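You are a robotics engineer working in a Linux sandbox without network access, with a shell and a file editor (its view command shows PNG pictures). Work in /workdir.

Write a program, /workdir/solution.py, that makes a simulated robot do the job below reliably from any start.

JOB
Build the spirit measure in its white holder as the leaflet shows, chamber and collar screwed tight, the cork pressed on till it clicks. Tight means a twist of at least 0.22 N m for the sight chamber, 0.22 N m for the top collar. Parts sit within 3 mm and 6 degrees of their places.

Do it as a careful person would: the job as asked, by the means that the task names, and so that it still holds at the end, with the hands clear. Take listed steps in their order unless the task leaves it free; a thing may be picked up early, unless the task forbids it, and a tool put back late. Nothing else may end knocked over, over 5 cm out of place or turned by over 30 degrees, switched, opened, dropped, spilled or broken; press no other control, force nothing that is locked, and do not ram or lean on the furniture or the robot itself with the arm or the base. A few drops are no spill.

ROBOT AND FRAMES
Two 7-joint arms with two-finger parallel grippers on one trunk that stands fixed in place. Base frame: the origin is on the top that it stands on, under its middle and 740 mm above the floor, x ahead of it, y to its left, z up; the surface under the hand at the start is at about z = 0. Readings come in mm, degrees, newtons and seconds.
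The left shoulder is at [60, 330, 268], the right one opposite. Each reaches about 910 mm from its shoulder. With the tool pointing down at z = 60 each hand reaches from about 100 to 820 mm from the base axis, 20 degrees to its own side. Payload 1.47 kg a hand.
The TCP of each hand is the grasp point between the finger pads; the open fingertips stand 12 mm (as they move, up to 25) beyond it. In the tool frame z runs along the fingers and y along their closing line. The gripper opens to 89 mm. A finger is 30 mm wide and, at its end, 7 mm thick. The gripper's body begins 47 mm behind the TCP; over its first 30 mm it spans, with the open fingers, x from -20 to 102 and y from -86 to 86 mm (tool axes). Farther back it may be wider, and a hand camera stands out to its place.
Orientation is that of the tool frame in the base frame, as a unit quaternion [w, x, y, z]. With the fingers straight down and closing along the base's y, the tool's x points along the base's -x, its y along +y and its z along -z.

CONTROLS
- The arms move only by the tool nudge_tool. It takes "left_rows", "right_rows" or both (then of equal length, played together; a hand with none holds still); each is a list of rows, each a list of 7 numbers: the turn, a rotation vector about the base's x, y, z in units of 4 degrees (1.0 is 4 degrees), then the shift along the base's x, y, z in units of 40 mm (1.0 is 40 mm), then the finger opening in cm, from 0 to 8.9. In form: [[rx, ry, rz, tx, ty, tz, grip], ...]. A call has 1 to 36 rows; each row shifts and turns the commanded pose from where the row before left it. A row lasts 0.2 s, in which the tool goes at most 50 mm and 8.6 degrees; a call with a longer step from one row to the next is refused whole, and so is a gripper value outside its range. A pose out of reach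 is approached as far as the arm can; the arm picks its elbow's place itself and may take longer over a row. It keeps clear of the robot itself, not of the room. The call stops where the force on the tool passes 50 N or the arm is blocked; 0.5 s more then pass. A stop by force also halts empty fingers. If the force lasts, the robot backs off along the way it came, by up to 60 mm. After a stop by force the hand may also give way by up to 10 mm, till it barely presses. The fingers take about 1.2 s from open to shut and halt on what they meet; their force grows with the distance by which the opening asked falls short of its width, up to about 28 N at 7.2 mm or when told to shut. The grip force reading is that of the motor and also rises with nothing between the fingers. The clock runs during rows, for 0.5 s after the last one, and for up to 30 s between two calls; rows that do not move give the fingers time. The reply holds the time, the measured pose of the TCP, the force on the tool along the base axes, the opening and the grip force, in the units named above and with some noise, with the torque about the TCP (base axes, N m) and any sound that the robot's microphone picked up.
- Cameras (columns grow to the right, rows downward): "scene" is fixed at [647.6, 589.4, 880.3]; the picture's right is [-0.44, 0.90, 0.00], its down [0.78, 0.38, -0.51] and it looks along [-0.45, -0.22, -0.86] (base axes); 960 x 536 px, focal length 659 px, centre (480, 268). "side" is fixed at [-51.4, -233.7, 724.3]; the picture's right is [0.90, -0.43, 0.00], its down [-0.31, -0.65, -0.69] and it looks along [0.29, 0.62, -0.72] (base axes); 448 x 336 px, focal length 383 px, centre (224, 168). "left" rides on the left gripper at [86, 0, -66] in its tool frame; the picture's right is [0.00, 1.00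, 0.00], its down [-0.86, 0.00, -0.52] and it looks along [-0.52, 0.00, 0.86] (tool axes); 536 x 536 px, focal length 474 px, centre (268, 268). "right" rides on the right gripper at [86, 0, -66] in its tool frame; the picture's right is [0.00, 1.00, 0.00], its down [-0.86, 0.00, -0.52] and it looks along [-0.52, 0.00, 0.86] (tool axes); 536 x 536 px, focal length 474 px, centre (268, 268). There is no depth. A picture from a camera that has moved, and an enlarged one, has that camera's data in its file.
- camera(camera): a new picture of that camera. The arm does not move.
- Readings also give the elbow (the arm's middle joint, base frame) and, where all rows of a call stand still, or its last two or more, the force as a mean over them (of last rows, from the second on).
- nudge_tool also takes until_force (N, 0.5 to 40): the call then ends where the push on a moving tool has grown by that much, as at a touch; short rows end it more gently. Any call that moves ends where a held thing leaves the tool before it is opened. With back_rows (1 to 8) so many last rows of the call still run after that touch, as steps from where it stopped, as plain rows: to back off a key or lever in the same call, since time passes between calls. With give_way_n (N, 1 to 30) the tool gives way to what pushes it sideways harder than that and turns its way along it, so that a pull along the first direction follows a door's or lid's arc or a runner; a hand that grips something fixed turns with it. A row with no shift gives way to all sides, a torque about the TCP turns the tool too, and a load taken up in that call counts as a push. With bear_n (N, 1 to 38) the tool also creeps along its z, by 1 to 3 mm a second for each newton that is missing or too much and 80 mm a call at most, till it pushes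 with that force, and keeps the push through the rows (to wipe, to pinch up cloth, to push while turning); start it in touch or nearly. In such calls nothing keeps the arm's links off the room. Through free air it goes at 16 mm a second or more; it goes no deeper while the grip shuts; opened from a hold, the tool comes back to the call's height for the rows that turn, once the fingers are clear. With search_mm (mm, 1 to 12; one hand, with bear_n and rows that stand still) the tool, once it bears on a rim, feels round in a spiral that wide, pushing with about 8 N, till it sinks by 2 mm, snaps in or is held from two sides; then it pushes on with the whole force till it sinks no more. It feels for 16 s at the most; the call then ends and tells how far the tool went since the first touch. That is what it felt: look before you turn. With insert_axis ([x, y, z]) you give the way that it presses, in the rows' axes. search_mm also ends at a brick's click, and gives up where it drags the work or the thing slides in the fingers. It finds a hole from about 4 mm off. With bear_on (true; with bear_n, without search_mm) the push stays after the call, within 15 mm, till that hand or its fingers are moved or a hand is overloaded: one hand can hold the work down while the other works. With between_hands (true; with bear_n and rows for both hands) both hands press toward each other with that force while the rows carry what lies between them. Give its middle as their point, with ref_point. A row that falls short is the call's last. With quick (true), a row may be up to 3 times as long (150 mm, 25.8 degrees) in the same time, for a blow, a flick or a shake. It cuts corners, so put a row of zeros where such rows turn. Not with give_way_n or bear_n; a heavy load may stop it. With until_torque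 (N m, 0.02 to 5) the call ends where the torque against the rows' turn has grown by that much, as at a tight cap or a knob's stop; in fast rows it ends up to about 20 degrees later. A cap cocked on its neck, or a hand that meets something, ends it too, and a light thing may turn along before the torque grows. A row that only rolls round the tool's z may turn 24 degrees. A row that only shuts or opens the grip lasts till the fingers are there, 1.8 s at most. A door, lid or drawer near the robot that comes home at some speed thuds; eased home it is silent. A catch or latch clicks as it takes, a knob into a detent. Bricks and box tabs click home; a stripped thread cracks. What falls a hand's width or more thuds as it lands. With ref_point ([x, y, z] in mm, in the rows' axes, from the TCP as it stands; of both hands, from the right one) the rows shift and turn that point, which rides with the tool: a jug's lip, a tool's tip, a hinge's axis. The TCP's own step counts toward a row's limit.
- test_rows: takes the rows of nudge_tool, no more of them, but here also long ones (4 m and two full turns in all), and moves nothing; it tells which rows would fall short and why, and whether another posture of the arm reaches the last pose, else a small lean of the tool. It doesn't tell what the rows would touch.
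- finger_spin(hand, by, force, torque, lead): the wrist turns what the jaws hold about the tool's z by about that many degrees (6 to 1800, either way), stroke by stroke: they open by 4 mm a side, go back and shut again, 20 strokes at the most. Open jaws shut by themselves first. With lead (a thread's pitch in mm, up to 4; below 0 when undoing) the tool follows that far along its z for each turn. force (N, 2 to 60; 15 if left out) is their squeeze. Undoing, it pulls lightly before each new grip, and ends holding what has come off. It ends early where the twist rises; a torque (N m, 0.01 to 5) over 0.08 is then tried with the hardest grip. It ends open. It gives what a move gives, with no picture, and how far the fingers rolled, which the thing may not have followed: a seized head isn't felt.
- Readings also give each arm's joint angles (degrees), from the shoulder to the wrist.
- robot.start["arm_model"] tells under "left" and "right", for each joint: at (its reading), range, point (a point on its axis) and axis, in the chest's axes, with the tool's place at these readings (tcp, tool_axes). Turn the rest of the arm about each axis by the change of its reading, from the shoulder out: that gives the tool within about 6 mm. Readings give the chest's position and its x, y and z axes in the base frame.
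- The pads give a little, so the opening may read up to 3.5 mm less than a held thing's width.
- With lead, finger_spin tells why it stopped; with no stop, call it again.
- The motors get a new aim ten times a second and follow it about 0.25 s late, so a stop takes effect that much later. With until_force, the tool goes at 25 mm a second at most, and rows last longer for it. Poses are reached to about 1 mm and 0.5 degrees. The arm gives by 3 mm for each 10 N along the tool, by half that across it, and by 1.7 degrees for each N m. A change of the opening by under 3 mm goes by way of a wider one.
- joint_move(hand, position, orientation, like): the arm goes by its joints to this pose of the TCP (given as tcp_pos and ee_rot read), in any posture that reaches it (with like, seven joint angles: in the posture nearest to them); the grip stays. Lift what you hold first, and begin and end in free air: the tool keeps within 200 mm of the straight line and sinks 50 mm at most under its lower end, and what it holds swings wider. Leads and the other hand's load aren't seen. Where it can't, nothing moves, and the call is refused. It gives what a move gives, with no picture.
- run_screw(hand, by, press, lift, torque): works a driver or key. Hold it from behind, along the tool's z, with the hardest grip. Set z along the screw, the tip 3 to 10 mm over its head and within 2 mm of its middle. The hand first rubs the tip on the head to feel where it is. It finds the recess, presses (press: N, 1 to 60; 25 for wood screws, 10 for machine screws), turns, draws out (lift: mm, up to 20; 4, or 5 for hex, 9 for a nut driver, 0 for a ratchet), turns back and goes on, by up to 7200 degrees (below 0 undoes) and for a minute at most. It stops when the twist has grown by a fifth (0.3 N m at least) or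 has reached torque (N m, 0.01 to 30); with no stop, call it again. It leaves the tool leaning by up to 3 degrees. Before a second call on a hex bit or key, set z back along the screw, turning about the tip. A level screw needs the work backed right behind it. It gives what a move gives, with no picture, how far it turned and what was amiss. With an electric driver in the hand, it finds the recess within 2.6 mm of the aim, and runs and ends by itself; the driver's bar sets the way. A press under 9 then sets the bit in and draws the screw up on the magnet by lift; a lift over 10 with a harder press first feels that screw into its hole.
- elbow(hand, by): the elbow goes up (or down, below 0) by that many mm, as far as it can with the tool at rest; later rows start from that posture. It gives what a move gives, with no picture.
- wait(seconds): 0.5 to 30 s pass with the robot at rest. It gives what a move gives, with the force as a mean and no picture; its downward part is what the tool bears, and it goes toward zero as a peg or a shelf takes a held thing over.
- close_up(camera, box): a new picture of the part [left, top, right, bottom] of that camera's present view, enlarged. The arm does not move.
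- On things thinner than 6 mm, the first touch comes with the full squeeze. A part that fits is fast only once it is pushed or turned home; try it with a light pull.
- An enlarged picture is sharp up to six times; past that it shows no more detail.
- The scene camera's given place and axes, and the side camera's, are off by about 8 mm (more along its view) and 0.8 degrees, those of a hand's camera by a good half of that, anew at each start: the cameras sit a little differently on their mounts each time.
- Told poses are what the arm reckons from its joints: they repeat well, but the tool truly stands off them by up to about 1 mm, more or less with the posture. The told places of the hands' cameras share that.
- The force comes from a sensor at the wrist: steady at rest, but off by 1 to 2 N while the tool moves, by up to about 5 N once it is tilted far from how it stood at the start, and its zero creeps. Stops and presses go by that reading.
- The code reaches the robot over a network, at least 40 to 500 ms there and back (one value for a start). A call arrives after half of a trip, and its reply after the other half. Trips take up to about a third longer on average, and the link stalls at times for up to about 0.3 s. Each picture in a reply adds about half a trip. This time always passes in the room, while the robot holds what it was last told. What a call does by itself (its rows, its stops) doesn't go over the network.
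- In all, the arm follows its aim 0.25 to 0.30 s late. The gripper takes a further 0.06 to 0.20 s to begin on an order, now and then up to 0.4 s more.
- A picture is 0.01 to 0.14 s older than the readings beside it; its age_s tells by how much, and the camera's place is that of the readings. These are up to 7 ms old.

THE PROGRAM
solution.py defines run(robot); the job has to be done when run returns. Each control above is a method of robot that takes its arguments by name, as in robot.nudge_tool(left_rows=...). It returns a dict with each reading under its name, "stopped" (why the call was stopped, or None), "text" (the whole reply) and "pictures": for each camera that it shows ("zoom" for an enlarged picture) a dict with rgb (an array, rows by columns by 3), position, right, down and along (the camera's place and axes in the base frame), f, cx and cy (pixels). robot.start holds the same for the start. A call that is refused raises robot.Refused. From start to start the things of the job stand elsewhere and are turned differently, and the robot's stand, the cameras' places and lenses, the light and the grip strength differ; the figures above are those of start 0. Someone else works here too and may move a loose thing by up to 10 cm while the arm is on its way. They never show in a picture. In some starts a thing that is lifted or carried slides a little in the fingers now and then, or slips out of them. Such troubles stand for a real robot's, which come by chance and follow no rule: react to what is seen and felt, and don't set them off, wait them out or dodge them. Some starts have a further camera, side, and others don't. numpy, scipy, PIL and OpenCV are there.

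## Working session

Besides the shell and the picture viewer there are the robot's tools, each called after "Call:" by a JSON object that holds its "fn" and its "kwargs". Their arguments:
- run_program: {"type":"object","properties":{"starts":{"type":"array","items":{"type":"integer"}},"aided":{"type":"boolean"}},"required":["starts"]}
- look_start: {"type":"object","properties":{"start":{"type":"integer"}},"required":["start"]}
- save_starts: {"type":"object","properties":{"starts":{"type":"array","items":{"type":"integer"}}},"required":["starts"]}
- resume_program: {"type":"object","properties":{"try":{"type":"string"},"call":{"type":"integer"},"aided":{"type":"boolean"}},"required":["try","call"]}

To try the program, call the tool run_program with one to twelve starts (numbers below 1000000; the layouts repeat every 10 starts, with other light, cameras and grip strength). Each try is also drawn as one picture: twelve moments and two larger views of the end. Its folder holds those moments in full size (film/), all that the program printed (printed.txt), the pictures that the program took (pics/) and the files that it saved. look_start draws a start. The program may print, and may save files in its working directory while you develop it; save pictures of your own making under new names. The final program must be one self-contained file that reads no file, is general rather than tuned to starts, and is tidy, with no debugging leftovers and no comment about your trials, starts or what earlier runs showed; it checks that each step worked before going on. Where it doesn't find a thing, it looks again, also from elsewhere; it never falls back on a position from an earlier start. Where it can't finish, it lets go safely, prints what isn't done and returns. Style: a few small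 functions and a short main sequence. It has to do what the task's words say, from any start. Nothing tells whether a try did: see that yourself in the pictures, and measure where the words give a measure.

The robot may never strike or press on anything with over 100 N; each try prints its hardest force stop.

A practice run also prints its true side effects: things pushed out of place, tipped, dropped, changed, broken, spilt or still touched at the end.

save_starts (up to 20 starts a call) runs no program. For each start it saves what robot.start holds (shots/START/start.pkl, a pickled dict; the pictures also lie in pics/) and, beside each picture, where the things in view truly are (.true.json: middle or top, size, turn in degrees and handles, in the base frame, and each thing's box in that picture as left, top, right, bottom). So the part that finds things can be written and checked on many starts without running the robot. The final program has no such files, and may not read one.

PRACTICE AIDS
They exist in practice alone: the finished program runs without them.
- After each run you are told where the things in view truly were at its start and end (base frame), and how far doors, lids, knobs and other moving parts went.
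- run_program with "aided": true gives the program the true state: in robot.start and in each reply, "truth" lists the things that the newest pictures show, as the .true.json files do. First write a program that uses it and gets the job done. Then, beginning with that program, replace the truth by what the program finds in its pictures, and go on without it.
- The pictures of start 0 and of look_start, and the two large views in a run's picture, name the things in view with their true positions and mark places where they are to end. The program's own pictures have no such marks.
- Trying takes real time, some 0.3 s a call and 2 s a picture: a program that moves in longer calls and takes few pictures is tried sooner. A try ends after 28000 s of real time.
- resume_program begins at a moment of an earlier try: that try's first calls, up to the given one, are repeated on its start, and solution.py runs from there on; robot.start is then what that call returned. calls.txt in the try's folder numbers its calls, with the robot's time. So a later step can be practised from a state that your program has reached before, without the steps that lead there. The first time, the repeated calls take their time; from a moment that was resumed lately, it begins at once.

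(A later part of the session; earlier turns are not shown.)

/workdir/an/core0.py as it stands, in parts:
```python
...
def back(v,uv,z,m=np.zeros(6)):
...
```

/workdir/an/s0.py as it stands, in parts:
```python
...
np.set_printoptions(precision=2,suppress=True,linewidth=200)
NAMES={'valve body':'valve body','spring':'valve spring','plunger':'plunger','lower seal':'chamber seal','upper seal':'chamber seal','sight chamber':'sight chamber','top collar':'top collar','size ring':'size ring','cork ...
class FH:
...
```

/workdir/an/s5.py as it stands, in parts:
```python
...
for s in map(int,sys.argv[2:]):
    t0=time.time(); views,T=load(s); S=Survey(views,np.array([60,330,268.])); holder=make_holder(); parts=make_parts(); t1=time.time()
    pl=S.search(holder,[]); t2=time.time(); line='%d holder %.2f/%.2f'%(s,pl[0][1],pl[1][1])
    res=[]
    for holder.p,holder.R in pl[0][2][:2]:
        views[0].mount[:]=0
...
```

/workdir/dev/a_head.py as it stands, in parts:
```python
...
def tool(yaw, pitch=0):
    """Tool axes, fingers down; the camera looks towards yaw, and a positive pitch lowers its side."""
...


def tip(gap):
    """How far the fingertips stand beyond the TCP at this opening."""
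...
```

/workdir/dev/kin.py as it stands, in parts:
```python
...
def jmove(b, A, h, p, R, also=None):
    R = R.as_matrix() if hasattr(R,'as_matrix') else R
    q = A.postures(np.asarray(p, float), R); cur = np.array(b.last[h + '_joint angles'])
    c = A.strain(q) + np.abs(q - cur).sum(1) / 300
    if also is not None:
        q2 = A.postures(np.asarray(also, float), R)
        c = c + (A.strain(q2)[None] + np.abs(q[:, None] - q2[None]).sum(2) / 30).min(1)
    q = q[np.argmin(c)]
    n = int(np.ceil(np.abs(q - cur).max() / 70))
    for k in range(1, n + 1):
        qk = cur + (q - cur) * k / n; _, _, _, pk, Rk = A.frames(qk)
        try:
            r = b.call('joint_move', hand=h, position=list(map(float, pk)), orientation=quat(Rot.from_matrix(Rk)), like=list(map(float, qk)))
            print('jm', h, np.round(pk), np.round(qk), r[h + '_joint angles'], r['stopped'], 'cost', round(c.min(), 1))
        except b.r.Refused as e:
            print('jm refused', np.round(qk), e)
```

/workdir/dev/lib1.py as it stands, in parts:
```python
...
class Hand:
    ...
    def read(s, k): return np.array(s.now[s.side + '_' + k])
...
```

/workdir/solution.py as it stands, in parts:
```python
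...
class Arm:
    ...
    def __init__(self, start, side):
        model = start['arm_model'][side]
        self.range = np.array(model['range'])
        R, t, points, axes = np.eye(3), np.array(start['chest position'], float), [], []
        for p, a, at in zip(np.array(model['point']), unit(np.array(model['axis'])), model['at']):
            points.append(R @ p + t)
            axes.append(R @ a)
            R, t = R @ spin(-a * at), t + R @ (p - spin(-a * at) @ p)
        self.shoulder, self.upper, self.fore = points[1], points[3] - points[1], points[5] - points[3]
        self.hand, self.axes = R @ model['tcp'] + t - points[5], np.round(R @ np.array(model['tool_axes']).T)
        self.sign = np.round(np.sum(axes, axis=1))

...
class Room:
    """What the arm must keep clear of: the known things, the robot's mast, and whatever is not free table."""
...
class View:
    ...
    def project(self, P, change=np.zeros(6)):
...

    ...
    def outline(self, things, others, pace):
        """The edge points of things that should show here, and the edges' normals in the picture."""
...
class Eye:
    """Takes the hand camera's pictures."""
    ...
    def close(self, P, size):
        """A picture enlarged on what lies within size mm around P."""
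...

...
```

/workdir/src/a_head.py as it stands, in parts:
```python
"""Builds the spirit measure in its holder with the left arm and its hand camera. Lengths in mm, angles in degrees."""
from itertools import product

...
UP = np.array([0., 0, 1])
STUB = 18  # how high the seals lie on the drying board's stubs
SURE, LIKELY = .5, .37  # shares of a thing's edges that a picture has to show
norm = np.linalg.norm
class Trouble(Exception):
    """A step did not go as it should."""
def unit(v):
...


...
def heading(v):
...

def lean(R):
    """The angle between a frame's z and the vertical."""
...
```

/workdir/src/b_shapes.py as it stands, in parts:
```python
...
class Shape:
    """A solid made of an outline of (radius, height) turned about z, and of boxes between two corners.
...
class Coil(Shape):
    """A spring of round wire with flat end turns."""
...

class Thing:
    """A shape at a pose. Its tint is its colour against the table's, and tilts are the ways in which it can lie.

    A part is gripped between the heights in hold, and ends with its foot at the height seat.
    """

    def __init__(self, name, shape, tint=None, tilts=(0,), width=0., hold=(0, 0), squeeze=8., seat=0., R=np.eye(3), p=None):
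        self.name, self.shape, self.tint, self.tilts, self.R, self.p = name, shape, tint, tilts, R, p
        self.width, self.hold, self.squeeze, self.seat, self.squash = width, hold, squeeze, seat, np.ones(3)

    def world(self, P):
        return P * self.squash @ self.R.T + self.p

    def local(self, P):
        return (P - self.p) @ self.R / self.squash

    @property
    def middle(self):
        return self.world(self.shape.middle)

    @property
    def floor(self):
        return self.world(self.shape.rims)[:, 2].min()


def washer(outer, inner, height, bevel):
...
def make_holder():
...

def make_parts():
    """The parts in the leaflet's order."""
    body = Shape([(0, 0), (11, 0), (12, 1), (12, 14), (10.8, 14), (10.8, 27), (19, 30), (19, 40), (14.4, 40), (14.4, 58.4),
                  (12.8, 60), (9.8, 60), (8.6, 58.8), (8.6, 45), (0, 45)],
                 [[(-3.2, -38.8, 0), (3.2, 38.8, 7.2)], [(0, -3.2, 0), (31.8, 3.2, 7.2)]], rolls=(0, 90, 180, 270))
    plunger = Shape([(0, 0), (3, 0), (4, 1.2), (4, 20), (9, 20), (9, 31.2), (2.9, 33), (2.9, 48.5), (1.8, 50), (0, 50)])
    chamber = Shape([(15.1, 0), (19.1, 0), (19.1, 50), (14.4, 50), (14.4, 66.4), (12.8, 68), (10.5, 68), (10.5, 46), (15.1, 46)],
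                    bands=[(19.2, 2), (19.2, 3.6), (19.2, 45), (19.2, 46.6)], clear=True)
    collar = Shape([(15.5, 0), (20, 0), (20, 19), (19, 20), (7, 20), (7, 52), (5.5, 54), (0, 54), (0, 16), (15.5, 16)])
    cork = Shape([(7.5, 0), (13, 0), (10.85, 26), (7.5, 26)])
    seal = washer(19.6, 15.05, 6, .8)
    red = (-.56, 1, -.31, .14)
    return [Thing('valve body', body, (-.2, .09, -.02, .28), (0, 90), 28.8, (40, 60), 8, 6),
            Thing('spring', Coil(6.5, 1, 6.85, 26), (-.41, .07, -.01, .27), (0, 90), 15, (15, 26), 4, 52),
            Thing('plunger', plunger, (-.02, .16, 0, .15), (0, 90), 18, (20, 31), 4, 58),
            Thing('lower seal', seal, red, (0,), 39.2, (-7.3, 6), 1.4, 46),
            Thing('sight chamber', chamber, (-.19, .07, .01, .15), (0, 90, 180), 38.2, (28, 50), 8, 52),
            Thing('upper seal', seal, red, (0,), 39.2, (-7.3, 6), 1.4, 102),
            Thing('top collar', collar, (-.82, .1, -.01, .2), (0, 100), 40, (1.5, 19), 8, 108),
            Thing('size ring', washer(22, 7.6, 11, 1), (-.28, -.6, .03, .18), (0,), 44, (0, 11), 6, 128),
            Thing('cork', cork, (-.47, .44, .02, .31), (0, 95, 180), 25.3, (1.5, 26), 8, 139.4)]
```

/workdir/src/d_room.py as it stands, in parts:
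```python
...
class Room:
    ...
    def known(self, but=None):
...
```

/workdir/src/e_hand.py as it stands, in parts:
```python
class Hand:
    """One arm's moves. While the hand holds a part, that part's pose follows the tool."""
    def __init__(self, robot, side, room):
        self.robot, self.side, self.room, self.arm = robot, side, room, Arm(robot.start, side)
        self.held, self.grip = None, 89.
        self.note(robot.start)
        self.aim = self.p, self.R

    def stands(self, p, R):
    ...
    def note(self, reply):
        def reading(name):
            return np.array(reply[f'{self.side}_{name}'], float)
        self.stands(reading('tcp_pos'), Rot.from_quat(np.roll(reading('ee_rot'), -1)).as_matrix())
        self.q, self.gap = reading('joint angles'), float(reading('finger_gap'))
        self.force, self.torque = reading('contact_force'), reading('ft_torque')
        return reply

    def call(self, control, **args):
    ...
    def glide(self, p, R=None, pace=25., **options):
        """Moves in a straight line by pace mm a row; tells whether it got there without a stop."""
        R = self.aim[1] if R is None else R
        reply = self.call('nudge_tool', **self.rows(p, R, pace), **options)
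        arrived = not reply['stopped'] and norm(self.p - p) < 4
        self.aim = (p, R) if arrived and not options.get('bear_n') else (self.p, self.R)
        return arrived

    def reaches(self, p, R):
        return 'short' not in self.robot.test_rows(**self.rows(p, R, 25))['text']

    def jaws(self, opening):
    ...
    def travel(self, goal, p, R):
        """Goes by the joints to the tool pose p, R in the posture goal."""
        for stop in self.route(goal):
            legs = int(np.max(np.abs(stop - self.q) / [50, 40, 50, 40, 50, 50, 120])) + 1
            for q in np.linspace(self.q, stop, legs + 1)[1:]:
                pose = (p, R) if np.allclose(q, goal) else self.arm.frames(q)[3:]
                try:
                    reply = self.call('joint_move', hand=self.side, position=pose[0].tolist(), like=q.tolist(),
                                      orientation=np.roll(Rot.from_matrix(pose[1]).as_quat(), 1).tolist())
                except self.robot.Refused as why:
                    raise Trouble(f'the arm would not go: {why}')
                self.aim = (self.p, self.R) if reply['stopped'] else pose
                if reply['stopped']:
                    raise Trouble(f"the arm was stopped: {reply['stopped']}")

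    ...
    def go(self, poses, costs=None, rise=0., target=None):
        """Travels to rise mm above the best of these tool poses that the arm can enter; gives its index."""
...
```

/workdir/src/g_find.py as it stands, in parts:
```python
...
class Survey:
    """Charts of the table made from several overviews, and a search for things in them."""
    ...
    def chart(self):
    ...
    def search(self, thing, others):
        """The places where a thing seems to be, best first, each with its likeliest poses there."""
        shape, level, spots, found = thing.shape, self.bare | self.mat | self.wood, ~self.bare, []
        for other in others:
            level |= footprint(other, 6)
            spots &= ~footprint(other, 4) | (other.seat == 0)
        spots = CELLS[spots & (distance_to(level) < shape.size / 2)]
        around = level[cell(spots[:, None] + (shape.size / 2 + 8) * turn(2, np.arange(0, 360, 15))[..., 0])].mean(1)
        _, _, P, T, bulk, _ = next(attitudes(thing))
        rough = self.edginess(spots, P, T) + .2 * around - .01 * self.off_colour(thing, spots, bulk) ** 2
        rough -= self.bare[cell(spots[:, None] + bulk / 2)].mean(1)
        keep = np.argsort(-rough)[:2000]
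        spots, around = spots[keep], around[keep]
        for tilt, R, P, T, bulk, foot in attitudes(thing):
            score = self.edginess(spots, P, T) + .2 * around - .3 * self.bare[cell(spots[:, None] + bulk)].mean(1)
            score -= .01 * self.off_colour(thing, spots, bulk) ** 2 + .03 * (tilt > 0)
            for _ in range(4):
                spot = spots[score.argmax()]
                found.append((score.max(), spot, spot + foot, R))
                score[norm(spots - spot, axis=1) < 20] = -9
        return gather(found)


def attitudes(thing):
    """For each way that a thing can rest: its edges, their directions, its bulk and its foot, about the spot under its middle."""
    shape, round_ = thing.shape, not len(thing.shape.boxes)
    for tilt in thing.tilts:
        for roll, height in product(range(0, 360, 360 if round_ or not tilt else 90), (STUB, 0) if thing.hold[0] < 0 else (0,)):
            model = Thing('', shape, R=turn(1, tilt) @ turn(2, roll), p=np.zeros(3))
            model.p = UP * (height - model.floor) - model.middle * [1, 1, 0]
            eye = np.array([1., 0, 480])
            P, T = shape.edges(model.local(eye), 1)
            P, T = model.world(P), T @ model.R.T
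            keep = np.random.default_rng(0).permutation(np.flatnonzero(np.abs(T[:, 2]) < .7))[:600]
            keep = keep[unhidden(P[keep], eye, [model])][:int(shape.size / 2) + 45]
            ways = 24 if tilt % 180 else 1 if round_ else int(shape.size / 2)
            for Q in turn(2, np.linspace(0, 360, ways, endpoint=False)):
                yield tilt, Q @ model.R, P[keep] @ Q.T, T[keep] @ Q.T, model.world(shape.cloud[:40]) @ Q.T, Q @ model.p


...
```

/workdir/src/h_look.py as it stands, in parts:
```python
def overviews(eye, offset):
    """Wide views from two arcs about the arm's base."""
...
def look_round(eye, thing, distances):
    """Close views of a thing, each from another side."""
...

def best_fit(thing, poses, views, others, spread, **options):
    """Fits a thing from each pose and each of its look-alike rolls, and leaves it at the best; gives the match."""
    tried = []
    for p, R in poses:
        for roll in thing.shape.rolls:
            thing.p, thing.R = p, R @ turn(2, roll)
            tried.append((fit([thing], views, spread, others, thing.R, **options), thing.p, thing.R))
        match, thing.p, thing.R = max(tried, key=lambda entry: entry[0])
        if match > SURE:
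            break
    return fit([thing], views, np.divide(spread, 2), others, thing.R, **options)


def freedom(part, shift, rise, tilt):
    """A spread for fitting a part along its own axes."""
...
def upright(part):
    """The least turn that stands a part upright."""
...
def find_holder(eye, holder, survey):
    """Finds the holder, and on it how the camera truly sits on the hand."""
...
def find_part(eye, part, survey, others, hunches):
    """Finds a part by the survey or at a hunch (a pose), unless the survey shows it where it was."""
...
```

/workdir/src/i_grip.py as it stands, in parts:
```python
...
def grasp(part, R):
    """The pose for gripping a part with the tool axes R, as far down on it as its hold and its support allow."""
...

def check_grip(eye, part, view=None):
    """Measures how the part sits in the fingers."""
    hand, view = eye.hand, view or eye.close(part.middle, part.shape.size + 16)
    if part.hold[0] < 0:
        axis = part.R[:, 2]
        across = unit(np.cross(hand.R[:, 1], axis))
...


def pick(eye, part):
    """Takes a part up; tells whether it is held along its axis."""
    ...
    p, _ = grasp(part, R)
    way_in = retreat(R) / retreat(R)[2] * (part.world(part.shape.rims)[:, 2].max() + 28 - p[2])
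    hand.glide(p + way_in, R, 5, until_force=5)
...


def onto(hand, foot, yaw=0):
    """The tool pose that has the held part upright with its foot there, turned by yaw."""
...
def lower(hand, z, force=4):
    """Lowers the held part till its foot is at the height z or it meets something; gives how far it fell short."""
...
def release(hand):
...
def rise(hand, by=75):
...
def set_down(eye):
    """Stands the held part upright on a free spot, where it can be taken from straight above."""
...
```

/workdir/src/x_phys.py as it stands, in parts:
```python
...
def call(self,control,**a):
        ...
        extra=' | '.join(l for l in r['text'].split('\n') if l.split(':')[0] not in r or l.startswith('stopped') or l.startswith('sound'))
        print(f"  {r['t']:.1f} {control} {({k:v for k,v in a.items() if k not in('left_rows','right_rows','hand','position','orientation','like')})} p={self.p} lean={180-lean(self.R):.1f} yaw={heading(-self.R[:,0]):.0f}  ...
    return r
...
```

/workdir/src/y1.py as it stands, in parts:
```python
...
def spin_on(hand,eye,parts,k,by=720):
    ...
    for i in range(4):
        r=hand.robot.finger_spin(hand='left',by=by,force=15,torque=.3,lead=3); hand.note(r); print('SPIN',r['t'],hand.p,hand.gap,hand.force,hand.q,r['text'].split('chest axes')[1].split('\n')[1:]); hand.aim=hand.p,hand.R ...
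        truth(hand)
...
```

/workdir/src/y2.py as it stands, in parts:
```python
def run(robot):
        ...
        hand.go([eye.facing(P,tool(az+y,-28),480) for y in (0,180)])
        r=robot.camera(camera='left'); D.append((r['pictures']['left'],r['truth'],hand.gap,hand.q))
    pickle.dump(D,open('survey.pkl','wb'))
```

```bash
cd /workdir; sed -n 138,150p runs/011_start1/printed.txt | cut -c1-260; sed -n 78,90p runs/015_start1/printed.txt | cut -c1-240;  sed -n 158,175p runs/015_start1/printed.txt | cut -c1-260; head -20 runs/017_start1/printed.txt | cut -c1-200
```

```text
  184.2 nudge_tool {} p=[304.  451.1 165.7] lean=0.2 yaw=-45 gap=37.6 g=21.9 F=[-0.3  0.4 -0.1] T=[-0.06 -0.06 -0.01]   
STATE over4 t 184.2
  187.9 nudge_tool {'until_force': 4} p=[304.6 451.2 126.8] lean=0.2 yaw=-45 gap=37.6 g=21.5 F=[-0.3  0.2 -0.4] T=[-0.04 -0.06 -0.02]   
  189.1 nudge_tool {'until_force': 4} p=[304.9 451.3 126.3] lean=0.2 yaw=-45 gap=37.6 g=21.5 F=[0.1 0.3 0.4] T=[-0.06 -0.07  0.  ]   
   foot at [305.43 450.99  72.22]
  191.1 nudge_tool {'until_force': 4} p=[305.  451.5 125.4] lean=0.2 yaw=-45 gap=37.6 g=21.9 F=[0.2 0.1 0.1] T=[ 0.   -0.04 -0.01]  stopped in row 5 (left hand): the force on the tool changed by as much as was asked; the commanded pose now lies on the row's li
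   foot at [305.53 451.19  71.32]
TRUTH [('valve body', [311.0, 451.0, 36.0], [78.0, 51.0, 60.0], 1, -90.0), ('valve spring', [304.0, 450.0, 66.0], [16.0, 15.0, 26.0], 6, -103.0), ('plunger', [304.0, 450.0, 84.0], [18.0, 18.0, 50.0], 6, 122.0), ('chamber seal', [214.0, 677.0, 21.0], [39.0, 39.
STATE on4 t 191.1
SPIN t: 216.5
left_tcp_pos: [304.1, 453.1, 124.5]
left_ee_rot: [-0.003, 0.999, 0.044, 0.0]
left_contact_force: [-1.1, 0.3, 1.4]
  383.4 nudge_tool {} p=[307.6 451.5 158.3] lean=1.6 yaw=-150 gap=40.8 g=26.5 F=[-0.7 -0.5  2. ] T=[-0.07 -0.07 -0.01]   
STATE over6 t 383.4
   foot at [305.25 450.74 124.81]
  385.6 nudge_tool {'until_force': 4} p=[307.6 451.1 155. ] lean=1.5 yaw=-150 gap=40.8 g=26.2 F=[-0.2 -0.3  0.2] T=[-0.02 -0.09 -0.02]  stopped in row 6 (left hand): the force on the tool changed by as much as was asked; the commanded pose 
   foot at [305.17 450.39 121.51]
TRUTH [('body', 311, 450, 36, 0, -89), ('spring', 304, 449, 65, 0, -96), ('plunger', 304, 449, 83, 0, 129), ('seal', 305, 450, 116, 18, -63), ('seal', 305, 449, 49, 0, -30), ('chamber', 305, 450, 86, 0, -26), ('collar', 310, 449, 147, 14, 6
STATE on6 t 385.6
SPIN 453.7 [301.7 454.4 149.3] 60.4 [-0.6  0.3 -0.2] [  22.1  -52.   -49.3  159.3  -39.4   65.7 -175.3] ['fingers rolled: 1110.0', 'strokes: 7']
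TRUTH [('body', 312, 451, 36, 0, -91), ('spring', 306, 450, 65, 0, -99), ('plunger', 306, 450, 83, 0, 125), ('seal', 306, 451, 105, 0, -70), ('seal', 305, 451, 49, 0, -32), ('chamber', 305, 451, 86, 0, -28), ('collar', 305, 451, 136, 0, 35)
FIT spun v23 match 0.74 p=[306.34 451.01 109.41] moved=[  0.25   0.43 -12.19] lean=0.1 yaw=44.9
SPIN 490.1 [301.6 453.9 149.6] 58.4 [-0.5  0.3 -0.3] [-12.6 -36.8 -16.6 161.8  -9.5  53.9 -32.2] ['fingers rolled: 183.0', 'strokes: 4', 'stopped: the twist at the wrist rose to the torque asked for']
TRUTH [('body', 311, 450, 36, 0, -89), ('spring', 305, 450, 65, 0, -98), ('plunger', 306, 450, 83, 0, 126), ('seal', 305, 451, 105, 0, -68), ('seal', 305, 450, 49, 0, -30), ('chamber', 305, 450, 86, 0, -27), ('collar', 305, 450, 135, 0, -15
FIT spun v24 match 0.71 p=[304.52 450.43 108.06] moved=[-1.81 -0.58 -1.35] lean=0.3 yaw=44.9
  575.4 nudge_tool {} p=[306.9 451.7 196. ] lean=0.4 yaw=-165 gap=26.0 g=22.5 F=[-0.8  0.  -0.8] T=[-0.03 -0.12 -0.02]   
STATE over8 t 575.4
  582.5 nudge_tool {'until_force': 4} p=[306.5 451.2 167.5] lean=0.4 yaw=-165 gap=26.0 g=22.2 F=[-1.2  0.2 -1.1] T=[-0.02 -0.13 -0.01]  stopped in row 31 (left hand): the force on the tool changed by as much as was asked; the commanded pose now lies on the row
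   foot at [304.97 450.86 139.68]
TRUTH [('body', 312, 451, 36, 1, -89), ('spring', 306, 450, 65, 1, -98), ('plunger', 306, 450, 83, 1, 126), ('seal', 306, 452, 105, 1, -68), ('seal', 306, 450, 49, 1, -30), ('ring', 306, 452, 134, 1, -1), ('chamber', 306, 451, 86, 1, -27), ('collar', 306, 451,
STATE on8 t 582.5
  586.3 nudge_tool {'until_force': 8} p=[307.2 451.9 167.7] lean=0.4 yaw=-165 gap=26.0 g=22.1 F=[-1.1  0.1  0. ] T=[-0.03 -0.1  -0.02]  stopped in row 8 (left hand): the force on the tool changed by as much as was asked; the commanded pose now lies on the row'
TRUTH [('body', 312, 451, 36, 1, -89), ('spring', 307, 451, 65, 1, -98), ('plunger', 307, 451, 83, 1, 126), ('seal', 307, 452, 105, 1, -68), ('seal', 306, 451, 49, 1, -31), ('ring', 307, 452, 134, 1, -2), ('chamber', 306, 451, 86, 1, -27), ('collar', 307, 452,
[305.67 451.56 139.88]
FIT pressed v42 match 0.90 p=[306.67 451.57 139.91] moved=[-0.06 -0.08 -0.  ] lean=0.6 yaw=44.7
  591.6 nudge_tool {'until_force': 14} p=[307.  451.6 164.8] lean=0.6 yaw=-165 gap=26.0 g=22.2 F=[-0.8 -0.6 -0.1] T=[-0.05 -0.1  -0.01]  stopped in row 15 (left hand): the force on the tool changed by as much as was asked; the commanded pose now lies on the ro
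TRUTH [('body', 312, 451, 36, 0, -90), ('spring', 306, 451, 65, 0, -99), ('plunger', 307, 451, 83, 0, 125), ('seal', 306, 452, 105, 0, -69), ('seal', 306, 451, 49, 0, -31), ('ring', 306, 452, 134, 0, -3), ('chamber', 306, 451, 86, 0, -28), ('collar', 306, 451,
[305.39 451.28 136.97]
FIT pressed v43 match 0.89 p=[305.7  451.16 139.66] moved=[-0.54 -0.14  2.54] lean=0.1 yaw=44.8
  597.0 nudge_tool {'until_force': 20} p=[307.2 451.5 164.9] lean=0.5 yaw=-165 gap=26.0 g=22.1 F=[-1.4 -0.1  0.4] T=[-0.04 -0.07 -0.01]  stopped in row 16 (left hand): the force on the tool changed by as much as was asked; the commanded pose now lies on the ro
TRUTH [('body', 312, 451, 36, 0, -90), ('spring', 306, 451, 65, 0, -99), ('plunger', 307, 451, 83, 0, 125), ('seal', 306, 452, 105, 0, -69), ('seal', 306, 451, 49, 0, -31), ('ring', 306, 452, 134, 0, -3), ('chamber', 306, 451, 86, 0, -28), ('collar', 306, 451,
[305.1  451.   139.61]
FIT pressed v44 match 0.90 p=[305.98 451.13 139.68] moved=[-0.08 -0.03 -0.03] lean=0.2 yaw=44.9
  576.8 wait {'seconds': 0.5} p=[307.  451.7 196. ] lean=0.4 yaw=-165 gap=26.0 g=22.3 F=[-1.   0.  -0.4] T=[-0.01 -0.15 -0.01]   
foot [304.97 451.26 147.98] [-0.9  0.  -0.3] [-0.04 -0.09  0.  ] None []
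foot [305.27 451.36 143.68] [-1.   0.1 -0.3] [-0.05 -0.1   0.  ] None []
foot [305.27 451.26 143.68] [-1.2  0.1 -0.3] [-0.05 -0.12 -0.02] None []
foot [305.17 451.06 142.78] [-1.2  0.  -0.3] [-0.02 -0.12 -0.01] None []
foot [305.17 451.06 142.78] [-1.1 -0.2 -0.4] [-0.01 -0.1  -0.01] None []
foot [305.07 451.16 141.38] [-1.   0.1 -0.3] [-0.05 -0.1  -0.02] None []
foot [304.97 451.16 140.78] [-1.2 -0.2  0.7] [-0.07 -0.1  -0.01] None []
foot [304.97 451.06 140.88] [-0.9  0.1  0.1] [-0.08 -0.06 -0.02] None []
foot [304.97 451.06 140.68] [-1.4 -0.3  1.8] [-0.03 -0.08 -0.01] None []
foot [304.87 451.06 140.58] [-1.6  0.   2.5] [-0.08 -0.1  -0.01] None []
foot [304.6  450.91 139.68] [-1.8 -0.3  3.4] [-0.03 -0.06  0.  ] None ['heard: snap']
foot [304.6  451.01 139.68] [-1.8 -0.2  3.3] [-0.05 -0.08 -0.03] None []
foot [304.8  451.11 139.68] [-2.1 -0.5  4.9] [-0.03 -0.06 -0.03] None []
foot [305.16 451.32 139.68] [-2.2 -0.6  6.6] [-0.05  0.   -0.03] None []
foot [305.46 451.42 139.68] [-2.5 -0.4  6.6] [-0.07 -0.04 -0.04] None []
foot [306.16 451.82 139.78] [-3.1 -0.6  8.7] [-0.05 -0.06 -0.03] None []
t: 597.6
left_tcp_pos: [307.8, 452.1, 167.6]
left_ee_rot: [-0.004, 0.992, 0.128, 0.001]
```

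```bash
cd /workdir; python3 - <<'EOF'
s=open('src/e_hand.py').read()
s=s.replace("self.held, self.grip = None, 89.","self.held, self.grip, self.heard = None, 89., ''")
s=s.replace("""        self.force, self.torque = reading('contact_force'), reading('ft_torque')
""","""        self.heard += str(reply.get('heard') or '')
""")
s=s.replace("""        self.aim = (p, R) if arrived and not options.get('bear_n') else (self.p, self.R)""","""        self.aim = (p, R) if arrived else (self.p, self.R)""")
open('src/e_hand.py','w').write(s)

s=open('src/b_shapes.py').read()
old=s[s.index('class Thing:'):s.index('    def world')]
s=s.replace(old,'''@dataclass(eq=False)
class Thing:
    """A shape with its foot at p and the axes R, and what the job needs to know of it."""

    name: str
    shape: Shape
    tint: tuple = ()  # mean lightness, redness and greenness against the table's, and the spread of the lightness
    tilts: tuple = (0,)  # the angles at which it can rest
    width: float = 0
    hold: tuple = (0, 0)  # the heights between which it is gripped
    squeeze: float = 8
    seat: float = 0  # the height of its foot when built in
    base: 'Thing' = None  # what it goes onto or into
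    fixing: str = ''
    p: np.ndarray = None
    R: np.ndarray = field(default_factory=lambda: np.eye(3))
    squash: np.ndarray = field(default_factory=lambda: np.ones(3))

''')
s=s.replace("""    @property
    def floor(self):
        return self.world(self.shape.rims)[:, 2].min()
""","""    @property
    def floor(self):
        return self.world(self.shape.rims)[:, 2].min()

    @property
    def top(self):
        return self.world(self.shape.rims)[:, 2].max()
""")
old=s[s.index('def make_parts'):]
s=s.replace(old,'''def make_parts(holder):
    """The parts in the leaflet's order."""
    shape = Shape([(0, 0), (11, 0), (12, 1), (12, 14), (10.8, 14), (10.8, 27), (19, 30), (19, 40), (14.4, 40), (14.4, 58.4),
                   (12.8, 60), (9.8, 60), (8.6, 58.8), (8.6, 45), (0, 45)],
                  [[(-3.2, -38.8, 0), (3.2, 38.8, 7.2)], [(0, -3.2, 0), (31.8, 3.2, 7.2)]], rolls=(0, 90, 180, 270))
    body = Thing('valve body', shape, (-.2, .09, -.02, .28), (0, 90), 28.8, (40, 60), 8, 6, holder)
    spring = Thing('spring', Coil(6.5, 1, 6.85, 26), (-.41, .07, -.01, .27), (0, 90), 15, (15, 26), 4, 52, body)
    shape = Shape([(0, 0), (3, 0), (4, 1.2), (4, 20), (9, 20), (9, 31.2), (2.9, 33), (2.9, 48.5), (1.8, 50), (0, 50)])
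    plunger = Thing('plunger', shape, (-.02, .16, 0, .15), (0, 90), 18, (20, 31), 4, 58, spring)
    shape = Shape([(15.1, 0), (19.1, 0), (19.1, 50), (14.4, 50), (14.4, 66.4), (12.8, 68), (10.5, 68), (10.5, 46), (15.1, 46)],
                  bands=[(19.2, 2), (19.2, 3.6), (19.2, 45), (19.2, 46.6)], clear=True)
    chamber = Thing('sight chamber', shape, (-.19, .07, .01, .15), (0, 90, 180), 38.2, (28, 50), 8, 52, body, 'thread')
    lower_seal, upper_seal = (Thing(name, washer(19.6, 15.05, 6, .8), (-.56, 1, -.31, .14), (0,), 39.2, (-7.3, 6), 1.4, seat, base, 'rubber')
                              for name, seat, base in (('lower seal', 46, body), ('upper seal', 102, chamber)))
    shape = Shape([(15.5, 0), (20, 0), (20, 19), (19, 20), (7, 20), (7, 52), (5.5, 54), (0, 54), (0, 16), (15.5, 16)])
    collar = Thing('top collar', shape, (-.82, .1, -.01, .2), (0, 100), 40, (1.5, 19), 8, 108, chamber, 'thread')
    ring = Thing('size ring', washer(22, 7.6, 11, 1), (-.28, -.6, .03, .18), (0,), 44, (0, 11), 6, 128, collar)
    shape = Shape([(7.5, 0), (13, 0), (10.85, 26), (7.5, 26)])
    cork = Thing('cork', shape, (-.47, .44, .02, .31), (0, 95, 180), 25.3, (1.5, 26), 8, 139.4, collar, 'click')
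    return [body, spring, plunger, lower_seal, chamber, upper_seal, collar, ring, cork]


''')
open('src/b_shapes.py','w').write(s)
s=open('src/a_head.py').read()
s=s.replace("from itertools import product","from dataclasses import dataclass, field\nfrom itertools import product")
open('src/a_head.py','w').write(s)
s=open('src/g_find.py').read()
s=s.replace("if thing.hold[0] < 0 else","if thing.fixing == 'rubber' else").replace("(other.seat == 0)","(other.base is None)")
open('src/g_find.py','w').write(s)
s=open('src/i_grip.py').read()
s=s.replace("if part.hold[0] < 0:","if part.fixing == 'rubber':").replace("part.world(part.shape.rims)[:, 2].max()","part.top")
open('src/i_grip.py','w').write(s)
EOF
cat > src/j_build.py <<'EOF'
# ---------------------------------------------------------------- building

def seat_pose(part):
    """Where a part belongs, given where its base stands."""
    base = part.base
    R = base.R if base.base is None else upright(base) @ base.R
    return base.world(UP * (part.seat - base.seat)), R


def misfit(part):
    """How far a part is beside its seat and above it, and how much it leans."""
    off = part.p - seat_pose(part)[0]
    return norm(off[:2]), off[2], lean(part.R)


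def seated(part):
    beside, above, tilt = misfit(part)
    return beside < 2.5 and abs(above) < 1.8 and tilt < 5


def sight_base(eye, part, view, built):
    """Fits what the part goes onto, along with what is fast on that; gives the place where the two first meet."""
    base, loose = part.base, [thing for thing in built if thing.name in ('spring', 'plunger')]
    group = [base] if base in loose or not built else [thing for thing in built if thing not in loose]
    others = [thing for thing in eye.hand.room.known() if thing not in group]
    for thing in group:
        thing.p = thing.p - UP * (base.p[2] - base.seat) * (thing is not base)
    base.p = base.p * [1, 1, 0] + UP * base.seat
    if fit(group, [view], [.8, .8, .5, .3, .3, .5], others) < LIKELY - .07:
        raise Trouble(f'the {base.name} is not as it was left')
    return base.world(UP * base.shape.height)


def line_up(eye, part, built):
    """Brings the held part just over its base, by a picture that shows both."""
    hand = eye.hand
    mouth = part.base.world(UP * part.base.shape.height)
    for look in (True, False):
        yaw = 0 if built else heading(part.base.R[:, 0]) - heading(part.R[:, 0])
        hand.glide(*onto(hand, mouth + UP * (8 if look else 4), yaw), pace=4, until_force=4)
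        if look:
            view = eye.close((part.middle + mouth) / 2, part.shape.size + 36)
            check_grip(eye, part, view)
            mouth = sight_base(eye, part, view, built)
    return mouth


def ease_down(eye, part, mouth):
    """Lowers a seal over its spigot. Where its rim catches it tips, and is then shifted towards its high side."""
    hand, seat = eye.hand, seat_pose(part)[0][2]
    for z in (mouth[2] - 3, mouth[2] - 5.5, seat + 6):
        hand.glide(*onto(hand, mouth * [1, 1, 0] + UP * z), pace=1)
        check_grip(eye, part)
        if lean(part.R) > 3:
            mouth = mouth - unit(part.R[:, 2] * [1, 1, 0]) * min(lean(part.R) / 10, .8)


def put_on(eye, part, built):
    """Carries the held part to the measure and sets it on."""
    hand = eye.hand
    top = max(thing.top for thing in [part.base, *built])
    over = part.base.p * [1, 1, 0] + UP * (top + 8)
    yaws = range(0, 360, 15) if built else [heading(part.base.R[:, 0]) - heading(part.R[:, 0])]
    hand.go([onto(hand, over, yaw) for yaw in yaws], rise=22, target=part)
    check_grip(eye, part)
    for _ in range(3):
        mouth = line_up(eye, part, built)
        if part.fixing == 'rubber':
            return ease_down(eye, part, mouth)
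        lower(hand, seat_pose(part)[0][2] - 2, 9 if part.fixing == 'click' else 4)
        if part.p[2] < mouth[2] - 3:
            return
    raise Trouble(f'the {part.name} does not go onto the {part.base.name}')


def screw(eye, part, way=1):
    """Turns a part till it is tight, or back."""
    hand = eye.hand
    for _ in range(4):
        reply = hand.call('finger_spin', hand=hand.side, by=1260 * way, force=15, torque=TIGHT, lead=3 * way)
        hand.aim, hand.grip = (hand.p, hand.R), hand.gap
        if reply['stopped'] or way < 0:
            return 'rose to the torque' in str(reply['stopped'])
    return False


def press(eye, part):
    """Pushes a part home with the fingertips, one of them on its highest side."""
    hand = eye.hand
    hand.jaws(2 * part.shape.outline[:, 0].min() + (.4 if part.fixing == 'rubber' else -6))
    home = seat_pose(part)[0] + UP * (part.shape.height + tip(hand.gap))
    yaws = heading(part.R[:, 2]) + np.arange(90, 450, 180 if lean(part.R) > 4 else 30)
    hand.go([(home + UP * 34, tool(yaw)) for yaw in yaws], rise=30, target=part)
    hand.glide(home + UP * (part.top - part.seat - part.shape.height + 4), pace=4, until_force=4)
    hand.glide(home - UP * 5, pace=1, until_force=14)
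    rise(hand)


def measure(eye, part, poses):
    """Finds how a part sits on the measure; from further sides if one picture leaves doubt."""
    others = eye.hand.room.known(part)
    view = eye.close(poses[0][0] + UP * part.shape.height / 2, part.shape.size + 30)
    if best_fit(part, poses, [view], others, freedom(part, .8, 1.5, 2)) < SURE or not seated(part):
        poses = [(part.p, part.R), *poses]
        part.p, part.R = poses[-1]
        if best_fit(part, poses, look_round(eye, part, (190, 190)), others, freedom(part, 2, 4, 8)) < LIKELY:
            raise Trouble(f'the {part.name} is not seen on the measure')


def fix(eye, part):
    """Screws or presses home a part that has been set on, and checks how it sits."""
    hand, done = eye.hand, part.fixing != 'click' or 'snap' in eye.hand.heard
    if part.fixing == 'thread':
        part.p, part.R = seat_pose(part)[0] * [1, 1, 0] + UP * part.p[2], upright(part) @ part.R
        hand.glide(*grasp(part, tool(heading(-hand.R[:, 0]))), pace=3)
        done = screw(eye, part)
    rise(hand)
    measure(eye, part, [seat_pose(part), (part.p, part.R)])
    for _ in range(2):
        if part.fixing in ('rubber', 'click') and misfit(part)[0] < 6 and not (done and seated(part)):
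            press(eye, part)
            measure(eye, part, [seat_pose(part), (part.p, part.R)])
            done = part.fixing != 'click' or 'snap' in hand.heard
    if not (done and seated(part)):
        raise Trouble(f'the {part.name} is not home')


def add(eye, part, built):
    for _ in range(3):
        if pick(eye, part):
            eye.hand.heard = ''
            put_on(eye, part, built)
            release(eye.hand)
            return fix(eye, part)
        set_down(eye)
    raise Trouble(f'the {part.name} cannot be taken from above')


def locate(eye, holder, parts, built, attempt):
    """Looks the table over, and finds the holder and the parts that are not built in."""
    room, missing = eye.hand.room, parts[len(built):]
    eye.hand.jaws(89)
    survey = Survey(overviews(eye, (0, 12, -12)[attempt % 3]), eye.hand.arm.shoulder)
    room.chart(survey.bare | survey.mat)
    if holder.p is None:
        find_holder(eye, holder, survey)
    others = [holder, *built]
    for part in sorted(missing, key=lambda part: -abs(part.tint[1]) - part.shape.size / 1000):
        find_part(eye, part, survey, others, [(part.p, part.R)] if part is missing[0] and part.p is not None else [])
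        others += [part] * (part.p is not None)
    room.bare = survey.bare
    room.chart(survey.bare | survey.mat)
    if missing[0].p is None:
        raise Trouble(f'the {missing[0].name} was not found')


def let_go(eye):
    """Puts down whatever the hand may still hold, and lifts the hand clear."""
    hand = eye.hand
    if hand.held:
        rise(hand, 40)
        try:
            check_grip(eye, hand.held)
            set_down(eye)
        except Trouble:
            hand.held = None
    rise(hand, 40)


def run(robot):
    holder, built = make_holder(), []
    parts = make_parts(holder)
    room = Room([holder, *parts])
    eye = Eye(Hand(robot, 'left', room))
    Hand(robot, 'right', room).go([(np.array([330., -520, 400]), tool(yaw)) for yaw in (90, 120, 150, 180)])
    for attempt in range(8):
        try:
            locate(eye, holder, parts, built, attempt)
            for part in parts[len(built):]:
                add(eye, part, built)
                built.append(part)
            break
        except Trouble as why:
            print('Setback:', why)
            let_go(eye)
    rise(eye.hand, 60)
    if built != parts:
        print('Not done:', ', '.join(part.name for part in parts[len(built):]))
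EOF
sed -i 's/^SURE, LIKELY/TIGHT = .3  # N m\n&/' src/a_head.py
cat > src/x_dev.py <<'EOF'


# ---- development only
import pickle, time, sys, traceback
np.set_printoptions(precision=1,suppress=True,linewidth=250)
_f=open('log.txt','w'); _T0=time.time(); DEV=dict(n=0,calls=0,truth=[],t=0,fits=[],depth=0,eye=None)
def log(*a): print(*a,file=_f,flush=True)
NAMES={'valve body':'valve body','spring':'valve spring','plunger':'plunger','lower seal':'chamber seal','upper seal':'chamber seal','sight chamber':'sight chamber','top collar':'top collar','size ring':'size ring','cork':'bottle cork'}
class Spy:
    def __init__(s,r): s._r=r; s.start=r.start; s.Refused=r.Refused
    def __getattr__(s,k):
        def f(**a):
            DEV['calls']+=1
            try: r=getattr(s._r,k)(**a)
            except s._r.Refused as e: log('    REFUSED',k,np.round(a.get('like',0)),e); raise
            if r.get('truth') and r.get('pictures'): DEV['truth']=r['truth']
            if k=='test_rows' and 'short' in r['text']: log('    test_rows',r['text'][:200])
            if 'left_tcp_pos' in r and k!='test_rows':
                DEV['t']=r['t']; h=a.get('hand') or ('right' if 'right_rows' in a else 'left'); R=Rot.from_quat(np.roll(r[h+'_ee_rot'],-1)).as_matrix()
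                log(f"    #{DEV['calls']} {r['t']:.0f}s {k[:5]} {a.get('until_force','')} p={np.array(r[h+'_tcp_pos'])} lean={180-lean(R):.0f} yaw={heading(-R[:,0]):.0f} gap={r[h+'_finger_gap']} g={r[h+'_gripper_force']} F={np.array(r[h+'_contact_force'])}",('q=%s'%np.round(r[h+'_joint angles']).astype(int)+(' OFF %s'%np.round(a['like']) if np.abs(np.subtract(a['like'],r[h+'_joint angles'])).max()>20 else '') if k=='joint_move' else ''),(r['stopped'] or '')[:90],r.get('heard') or '',r.get('fingers rolled') or '')
            return r
        return f
def draw(view,things,others,tag):
    im=(255*(view.rgb/255.)**.75).astype(np.uint8).copy()
    P,N=view.outline(things,others,1.2)
    for q in view.project(P): cv2.circle(im,tuple(np.round(q*16).astype(int)),12,(0,255,0),-1,cv2.LINE_AA,4)
    im=im[::-1,::-1,::-1].copy(); cv2.putText(im,tag,(3,28),0,.5,(0,255,255),1)
    DEV['n']+=1; cv2.imwrite(f"v{DEV['n']:03d}.jpg",im,[1,80])
def tell(tag,m,things,views,others,p0):
    t=things[0]; tr=[x for x in DEV['truth'] if x['name']==NAMES.get(t.name)]; s=''
    if tr:
        c=t.world((t.shape.rims.max(0)+t.shape.rims.min(0))/2); x=min(tr,key=lambda x:norm(c-x['centre'])); s=f"ERR={c-x['centre']} tilt={x['tilt']}"
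    log(f"  FIT {tag} {t.name} v{DEV['n']+1} m={m:.2f} p={t.p} d={t.p-p0} lean={lean(t.R):.1f} yaw={heading(t.R[:,0]):.0f}",s)
    for v in views[:4]: draw(v,things,others,f'{tag} {t.name} {m:.2f}')
_fit=fit
def fit(things,views,spread,others=(),*a,**k):
    p0=things[0].p.copy(); m=_fit(things,views,spread,others,*a,**k); who=sys._getframe(1).f_code.co_name
    if who=='best_fit': DEV['fits'].append(round(m,2))
    elif who!='check_grip' or spread[0]<1: tell(who,m,things,views,others,p0)
    return m
_best=best_fit
def best_fit(thing,poses,views,others,*a,**k):
    DEV['fits']=[]; m=_best(thing,poses,views,others,*a,**k); tell(sys._getframe(1).f_code.co_name+str(DEV['fits']).replace(' ',''),m,[thing],views,others,poses[0][0])
    if thing.name=='holder': log('  MOUNT',np.round(views[0].mount*100)); pickle.dump([dict(rgb=v.rgb,f=v.f,centre=v.centre,axes=v.axes,at=v.at,mount=v.mount,fing=[(f.shape.boxes,f.R,f.p) for f in v.fingers]) for v in views]+[(thing.p,thing.R),DEV['truth']],open('cal.pkl','wb'))
    return m
_search=Survey.search
def search(s,thing,others):
    r=_search(s,thing,others); log('  SEARCH',thing.name,[(round(float(p[1]),2),*p[0][:2].astype(int).tolist(),int(lean(p[2][0][1]))) for p in r[:4]]); return r
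Survey.search=search
def traced(name):
    f=globals()[name]
    def g(*a,**k):
        part=next((x.name for x in a if isinstance(x,Thing)),'')
        log(f"{name.upper()} {part} call {DEV['calls']} t={DEV['t']:.0f} real={time.time()-_T0:.0f}")
        if name in('add','locate'):
            e=a[0]; pickle.dump(dict(things=[(t.p,t.R) for t in e.hand.room.things],inland=np.float16(e.hand.room.inland),bare=e.hand.room.bare,grip=e.hand.grip,aim=e.hand.aim,mount=e.mount,built=len(a[2] if name=='add' else a[3]),start={k:v for k,v in e.hand.robot.start.items() if k in('arm_model','pictures','chest position')}),open(f"state_{DEV['calls']}.pkl",'wb'))
        try: r=f(*a,**k)
        except Trouble as e: log(f'  TROUBLE in {name}: {e}'); raise
        if name=='locate': room=a[0].hand.room; cv2.imwrite(f"chart_{DEV['calls']}.png",np.clip(128-room.inland*4,0,255).astype(np.uint8)[::-1,::-1])
        return r
    globals()[name]=g
for _n in 'locate add pick set_down put_on fix press screw let_go'.split(): traced(_n)
_run=run
def run(robot):
    try: _run(Spy(robot))
    except Exception: log(traceback.format_exc()); raise
    log(f"END t={DEV['t']:.0f} real={time.time()-_T0:.0f} calls={DEV['calls']}"); print(f"t={DEV['t']:.0f} real={time.time()-_T0:.0f} calls={DEV['calls']}")
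EOF
mkdir -p old; mv src/x_phys.py src/y1.py src/y2.py old/; cat > tools/mk.sh <<'EOF'
#!/bin/bash
# mk.sh [extra files]: development build; mk.sh final: the clean program
cd /workdir
if [ "$1" = final ]; then cat src/[a-j]_*.py > solution.py; else cat src/[a-j]_*.py src/x_dev.py "$@" > solution.py; fi
python3 -m py_compile solution.py && python3 -m pyflakes solution.py 2>/dev/null | head
EOF
chmod +x tools/mk.sh; tools/mk.sh; wc -l solution.py
sed -i 's/parts=make_parts()/parts=make_parts(holder)/' an/s5.py; sed -i 's/\[a-h\]_/[a-j]_/' an/s0.py
export OMP_NUM_THREADS=1 OPENBLAS_NUM_THREADS=1; sed -i 's/for holder.p,holder.R in pl\[0\]\[2\]\[:2\]:/for holder.p,holder.R in [(pl[0][2][0][0],pl[0][2][0][1]@turn(2,r)) for r in (0,180)]:/' an/s5.py; (timeout 540 python3 an/s5.py /tmp/c1 2 3 6 > /tmp/o1 2>&1 & timeout 540 python3 an/s5.py /tmp/c2 5 7 9 > /tmp/o2 2>&1; wait); cat /tmp/o1 /tmp/o2
```

```text
1173 solution.py
2 holder 0.34/0.23 fit 0.73/0.70 yaw 0 | seal 0.57/0.03 seal 0.54/0.03 ring 0.47/0.03 coll 0.53/0.17 cork 0.43/0.26 body 0.40/0.30 plun 0.49/0.32 cham 0.39/0.28 spri 0.26/0.34 RANK2 lean90 t 1 2 10
3 holder 0.43/0.22 fit 0.63/0.59 yaw 0 | seal 0.57/0.06 seal 0.55/0.06 ring 0.28/0.09 coll 0.47/0.17 cork 0.40/0.27 body 0.38/0.28 plun 0.31/0.29 cham 0.41/0.28 spri 0.29/0.30 RANK1 t 1 3 10
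6 holder 0.26/0.21 fit 0.72/0.70 yaw 0 | seal 0.57/0.08 seal 0.55/0.08 ring 0.40/0.02 coll 0.46/0.20 cork 0.35/0.31 body 0.39/0.31 plun 0.51/0.27 cham 0.40/0.28 spri 0.29/0.28 t 1 2 10
5 holder 0.44/0.27 fit 0.78/0.75 yaw 0 | seal 0.55/0.07 seal 0.49/0.07 ring 0.18/0.05 coll 0.50/0.22 cork 0.44/0.26 body 0.39/0.31 plun 0.44/0.30 cham 0.40/0.27 spri 0.16/0.26 RANK17 lean90 t 1 2 10
7 holder 0.31/0.20 fit 0.74/0.71 yaw 0 | seal 0.55/0.05 seal 0.54/0.05 ring 0.37/0.01 coll 0.45/0.15 cork 0.36/0.28 body 0.36/0.29 plun 0.49/0.26 cham 0.38/0.26 spri 0.30/0.27 lean90 t 1 3 11
9 holder 0.32/0.23 fit 0.76/0.73 yaw 0 | seal 0.56/0.06 seal 0.49/0.06 ring 0.60/0.04 coll 0.45/0.16 cork 0.39/0.27 body 0.41/0.28 plun 0.23/0.30 RANK15 cham 0.37/0.27 spri 0.31/0.27 t 1 2 10
```

Call:
{"fn": "run_program", "kwargs": {"starts": [0], "aided": true}}

```text
start 0: the program ran to its end; ended at 757 s after 400 calls; force stops 0; side effects: none; picture: runs/020_start0/film.png
truly, at the start (base frame, mm): valve body middle [121.0, 202.0, 30.0], turned -70.0 degrees; valve spring middle [196.0, 595.0, 13.0], turned -118.0 degrees; plunger middle [147.0, 558.0, 25.0], turned 119.0 degrees; chamber seal middle [318.0, 580.0, 21.0], turned -3.0 degrees; chamber seal middle [314.0, 500.0, 21.0], turned -3.0 degrees; size ring middle [389.0, 370.0, 6.0], turned -146.0 degrees; sight chamber middle [221.0, 296.0, 34.0], turned -58.0 degrees; top collar middle [97.0, 79.0, 27.0], turned 56.0 degrees; bottle cork middle [216.0, 356.0, 13.0], turned -73.0 degrees; linen organiser middle [152.0, 860.0, 18.0], turned -180.0 degrees; shaker mat middle [255.0, -15.0, 3.0], turned -90.0 degrees; small shaker middle [250.0, -203.0, 68.0], turned -90.0 degrees; shaker leaflet middle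 [559.0, -230.0, 133.0], turned -90.0 degrees; measure leaflet middle [611.0, 313.0, 133.0], turned -89.0 degrees; divider middle [380.0, 695.0, 34.0], turned 180.0 degrees; divider rest middle [380.0, 695.0, 10.0], turned 180.0 degrees
truly, at the end (base frame, mm): valve body middle [311.0, 350.0, 36.0], turned -89.0 degrees; chamber seal middle [305.0, 349.0, 49.0], turned -47.0 degrees; chamber seal middle [305.0, 350.0, 105.0], turned 43.0 degrees; size ring middle [305.0, 349.0, 134.0], turned -146.0 degrees; sight chamber middle [305.0, 350.0, 86.0], turned -52.0 degrees; top collar middle [305.0, 350.0, 135.0], turned 89.0 degrees; bottle cork middle [305.0, 350.0, 153.0], turned -89.0 degrees; grip block middle [335.0, -430.0, 61.0], turned -90.0 degrees; drying board middle [356.0, 537.0, 16.0], turned -93.0 degrees; measure leaflet middle [611.0, 313.0, 133.0], turned -89.0 degrees; mixing ball middle [335.0, -508.0, 26.0], turned 0.0 degrees; shaker tray middle [285.0, -430.0, 7.0], turned -90.0 degrees; neck seal middle [335.0, -352.0, 9.0], turned 0.0 degrees; divider middle [380.0, 695.0, 34.0], turned 180.0 degrees
t=757 real=610 calls=400
```

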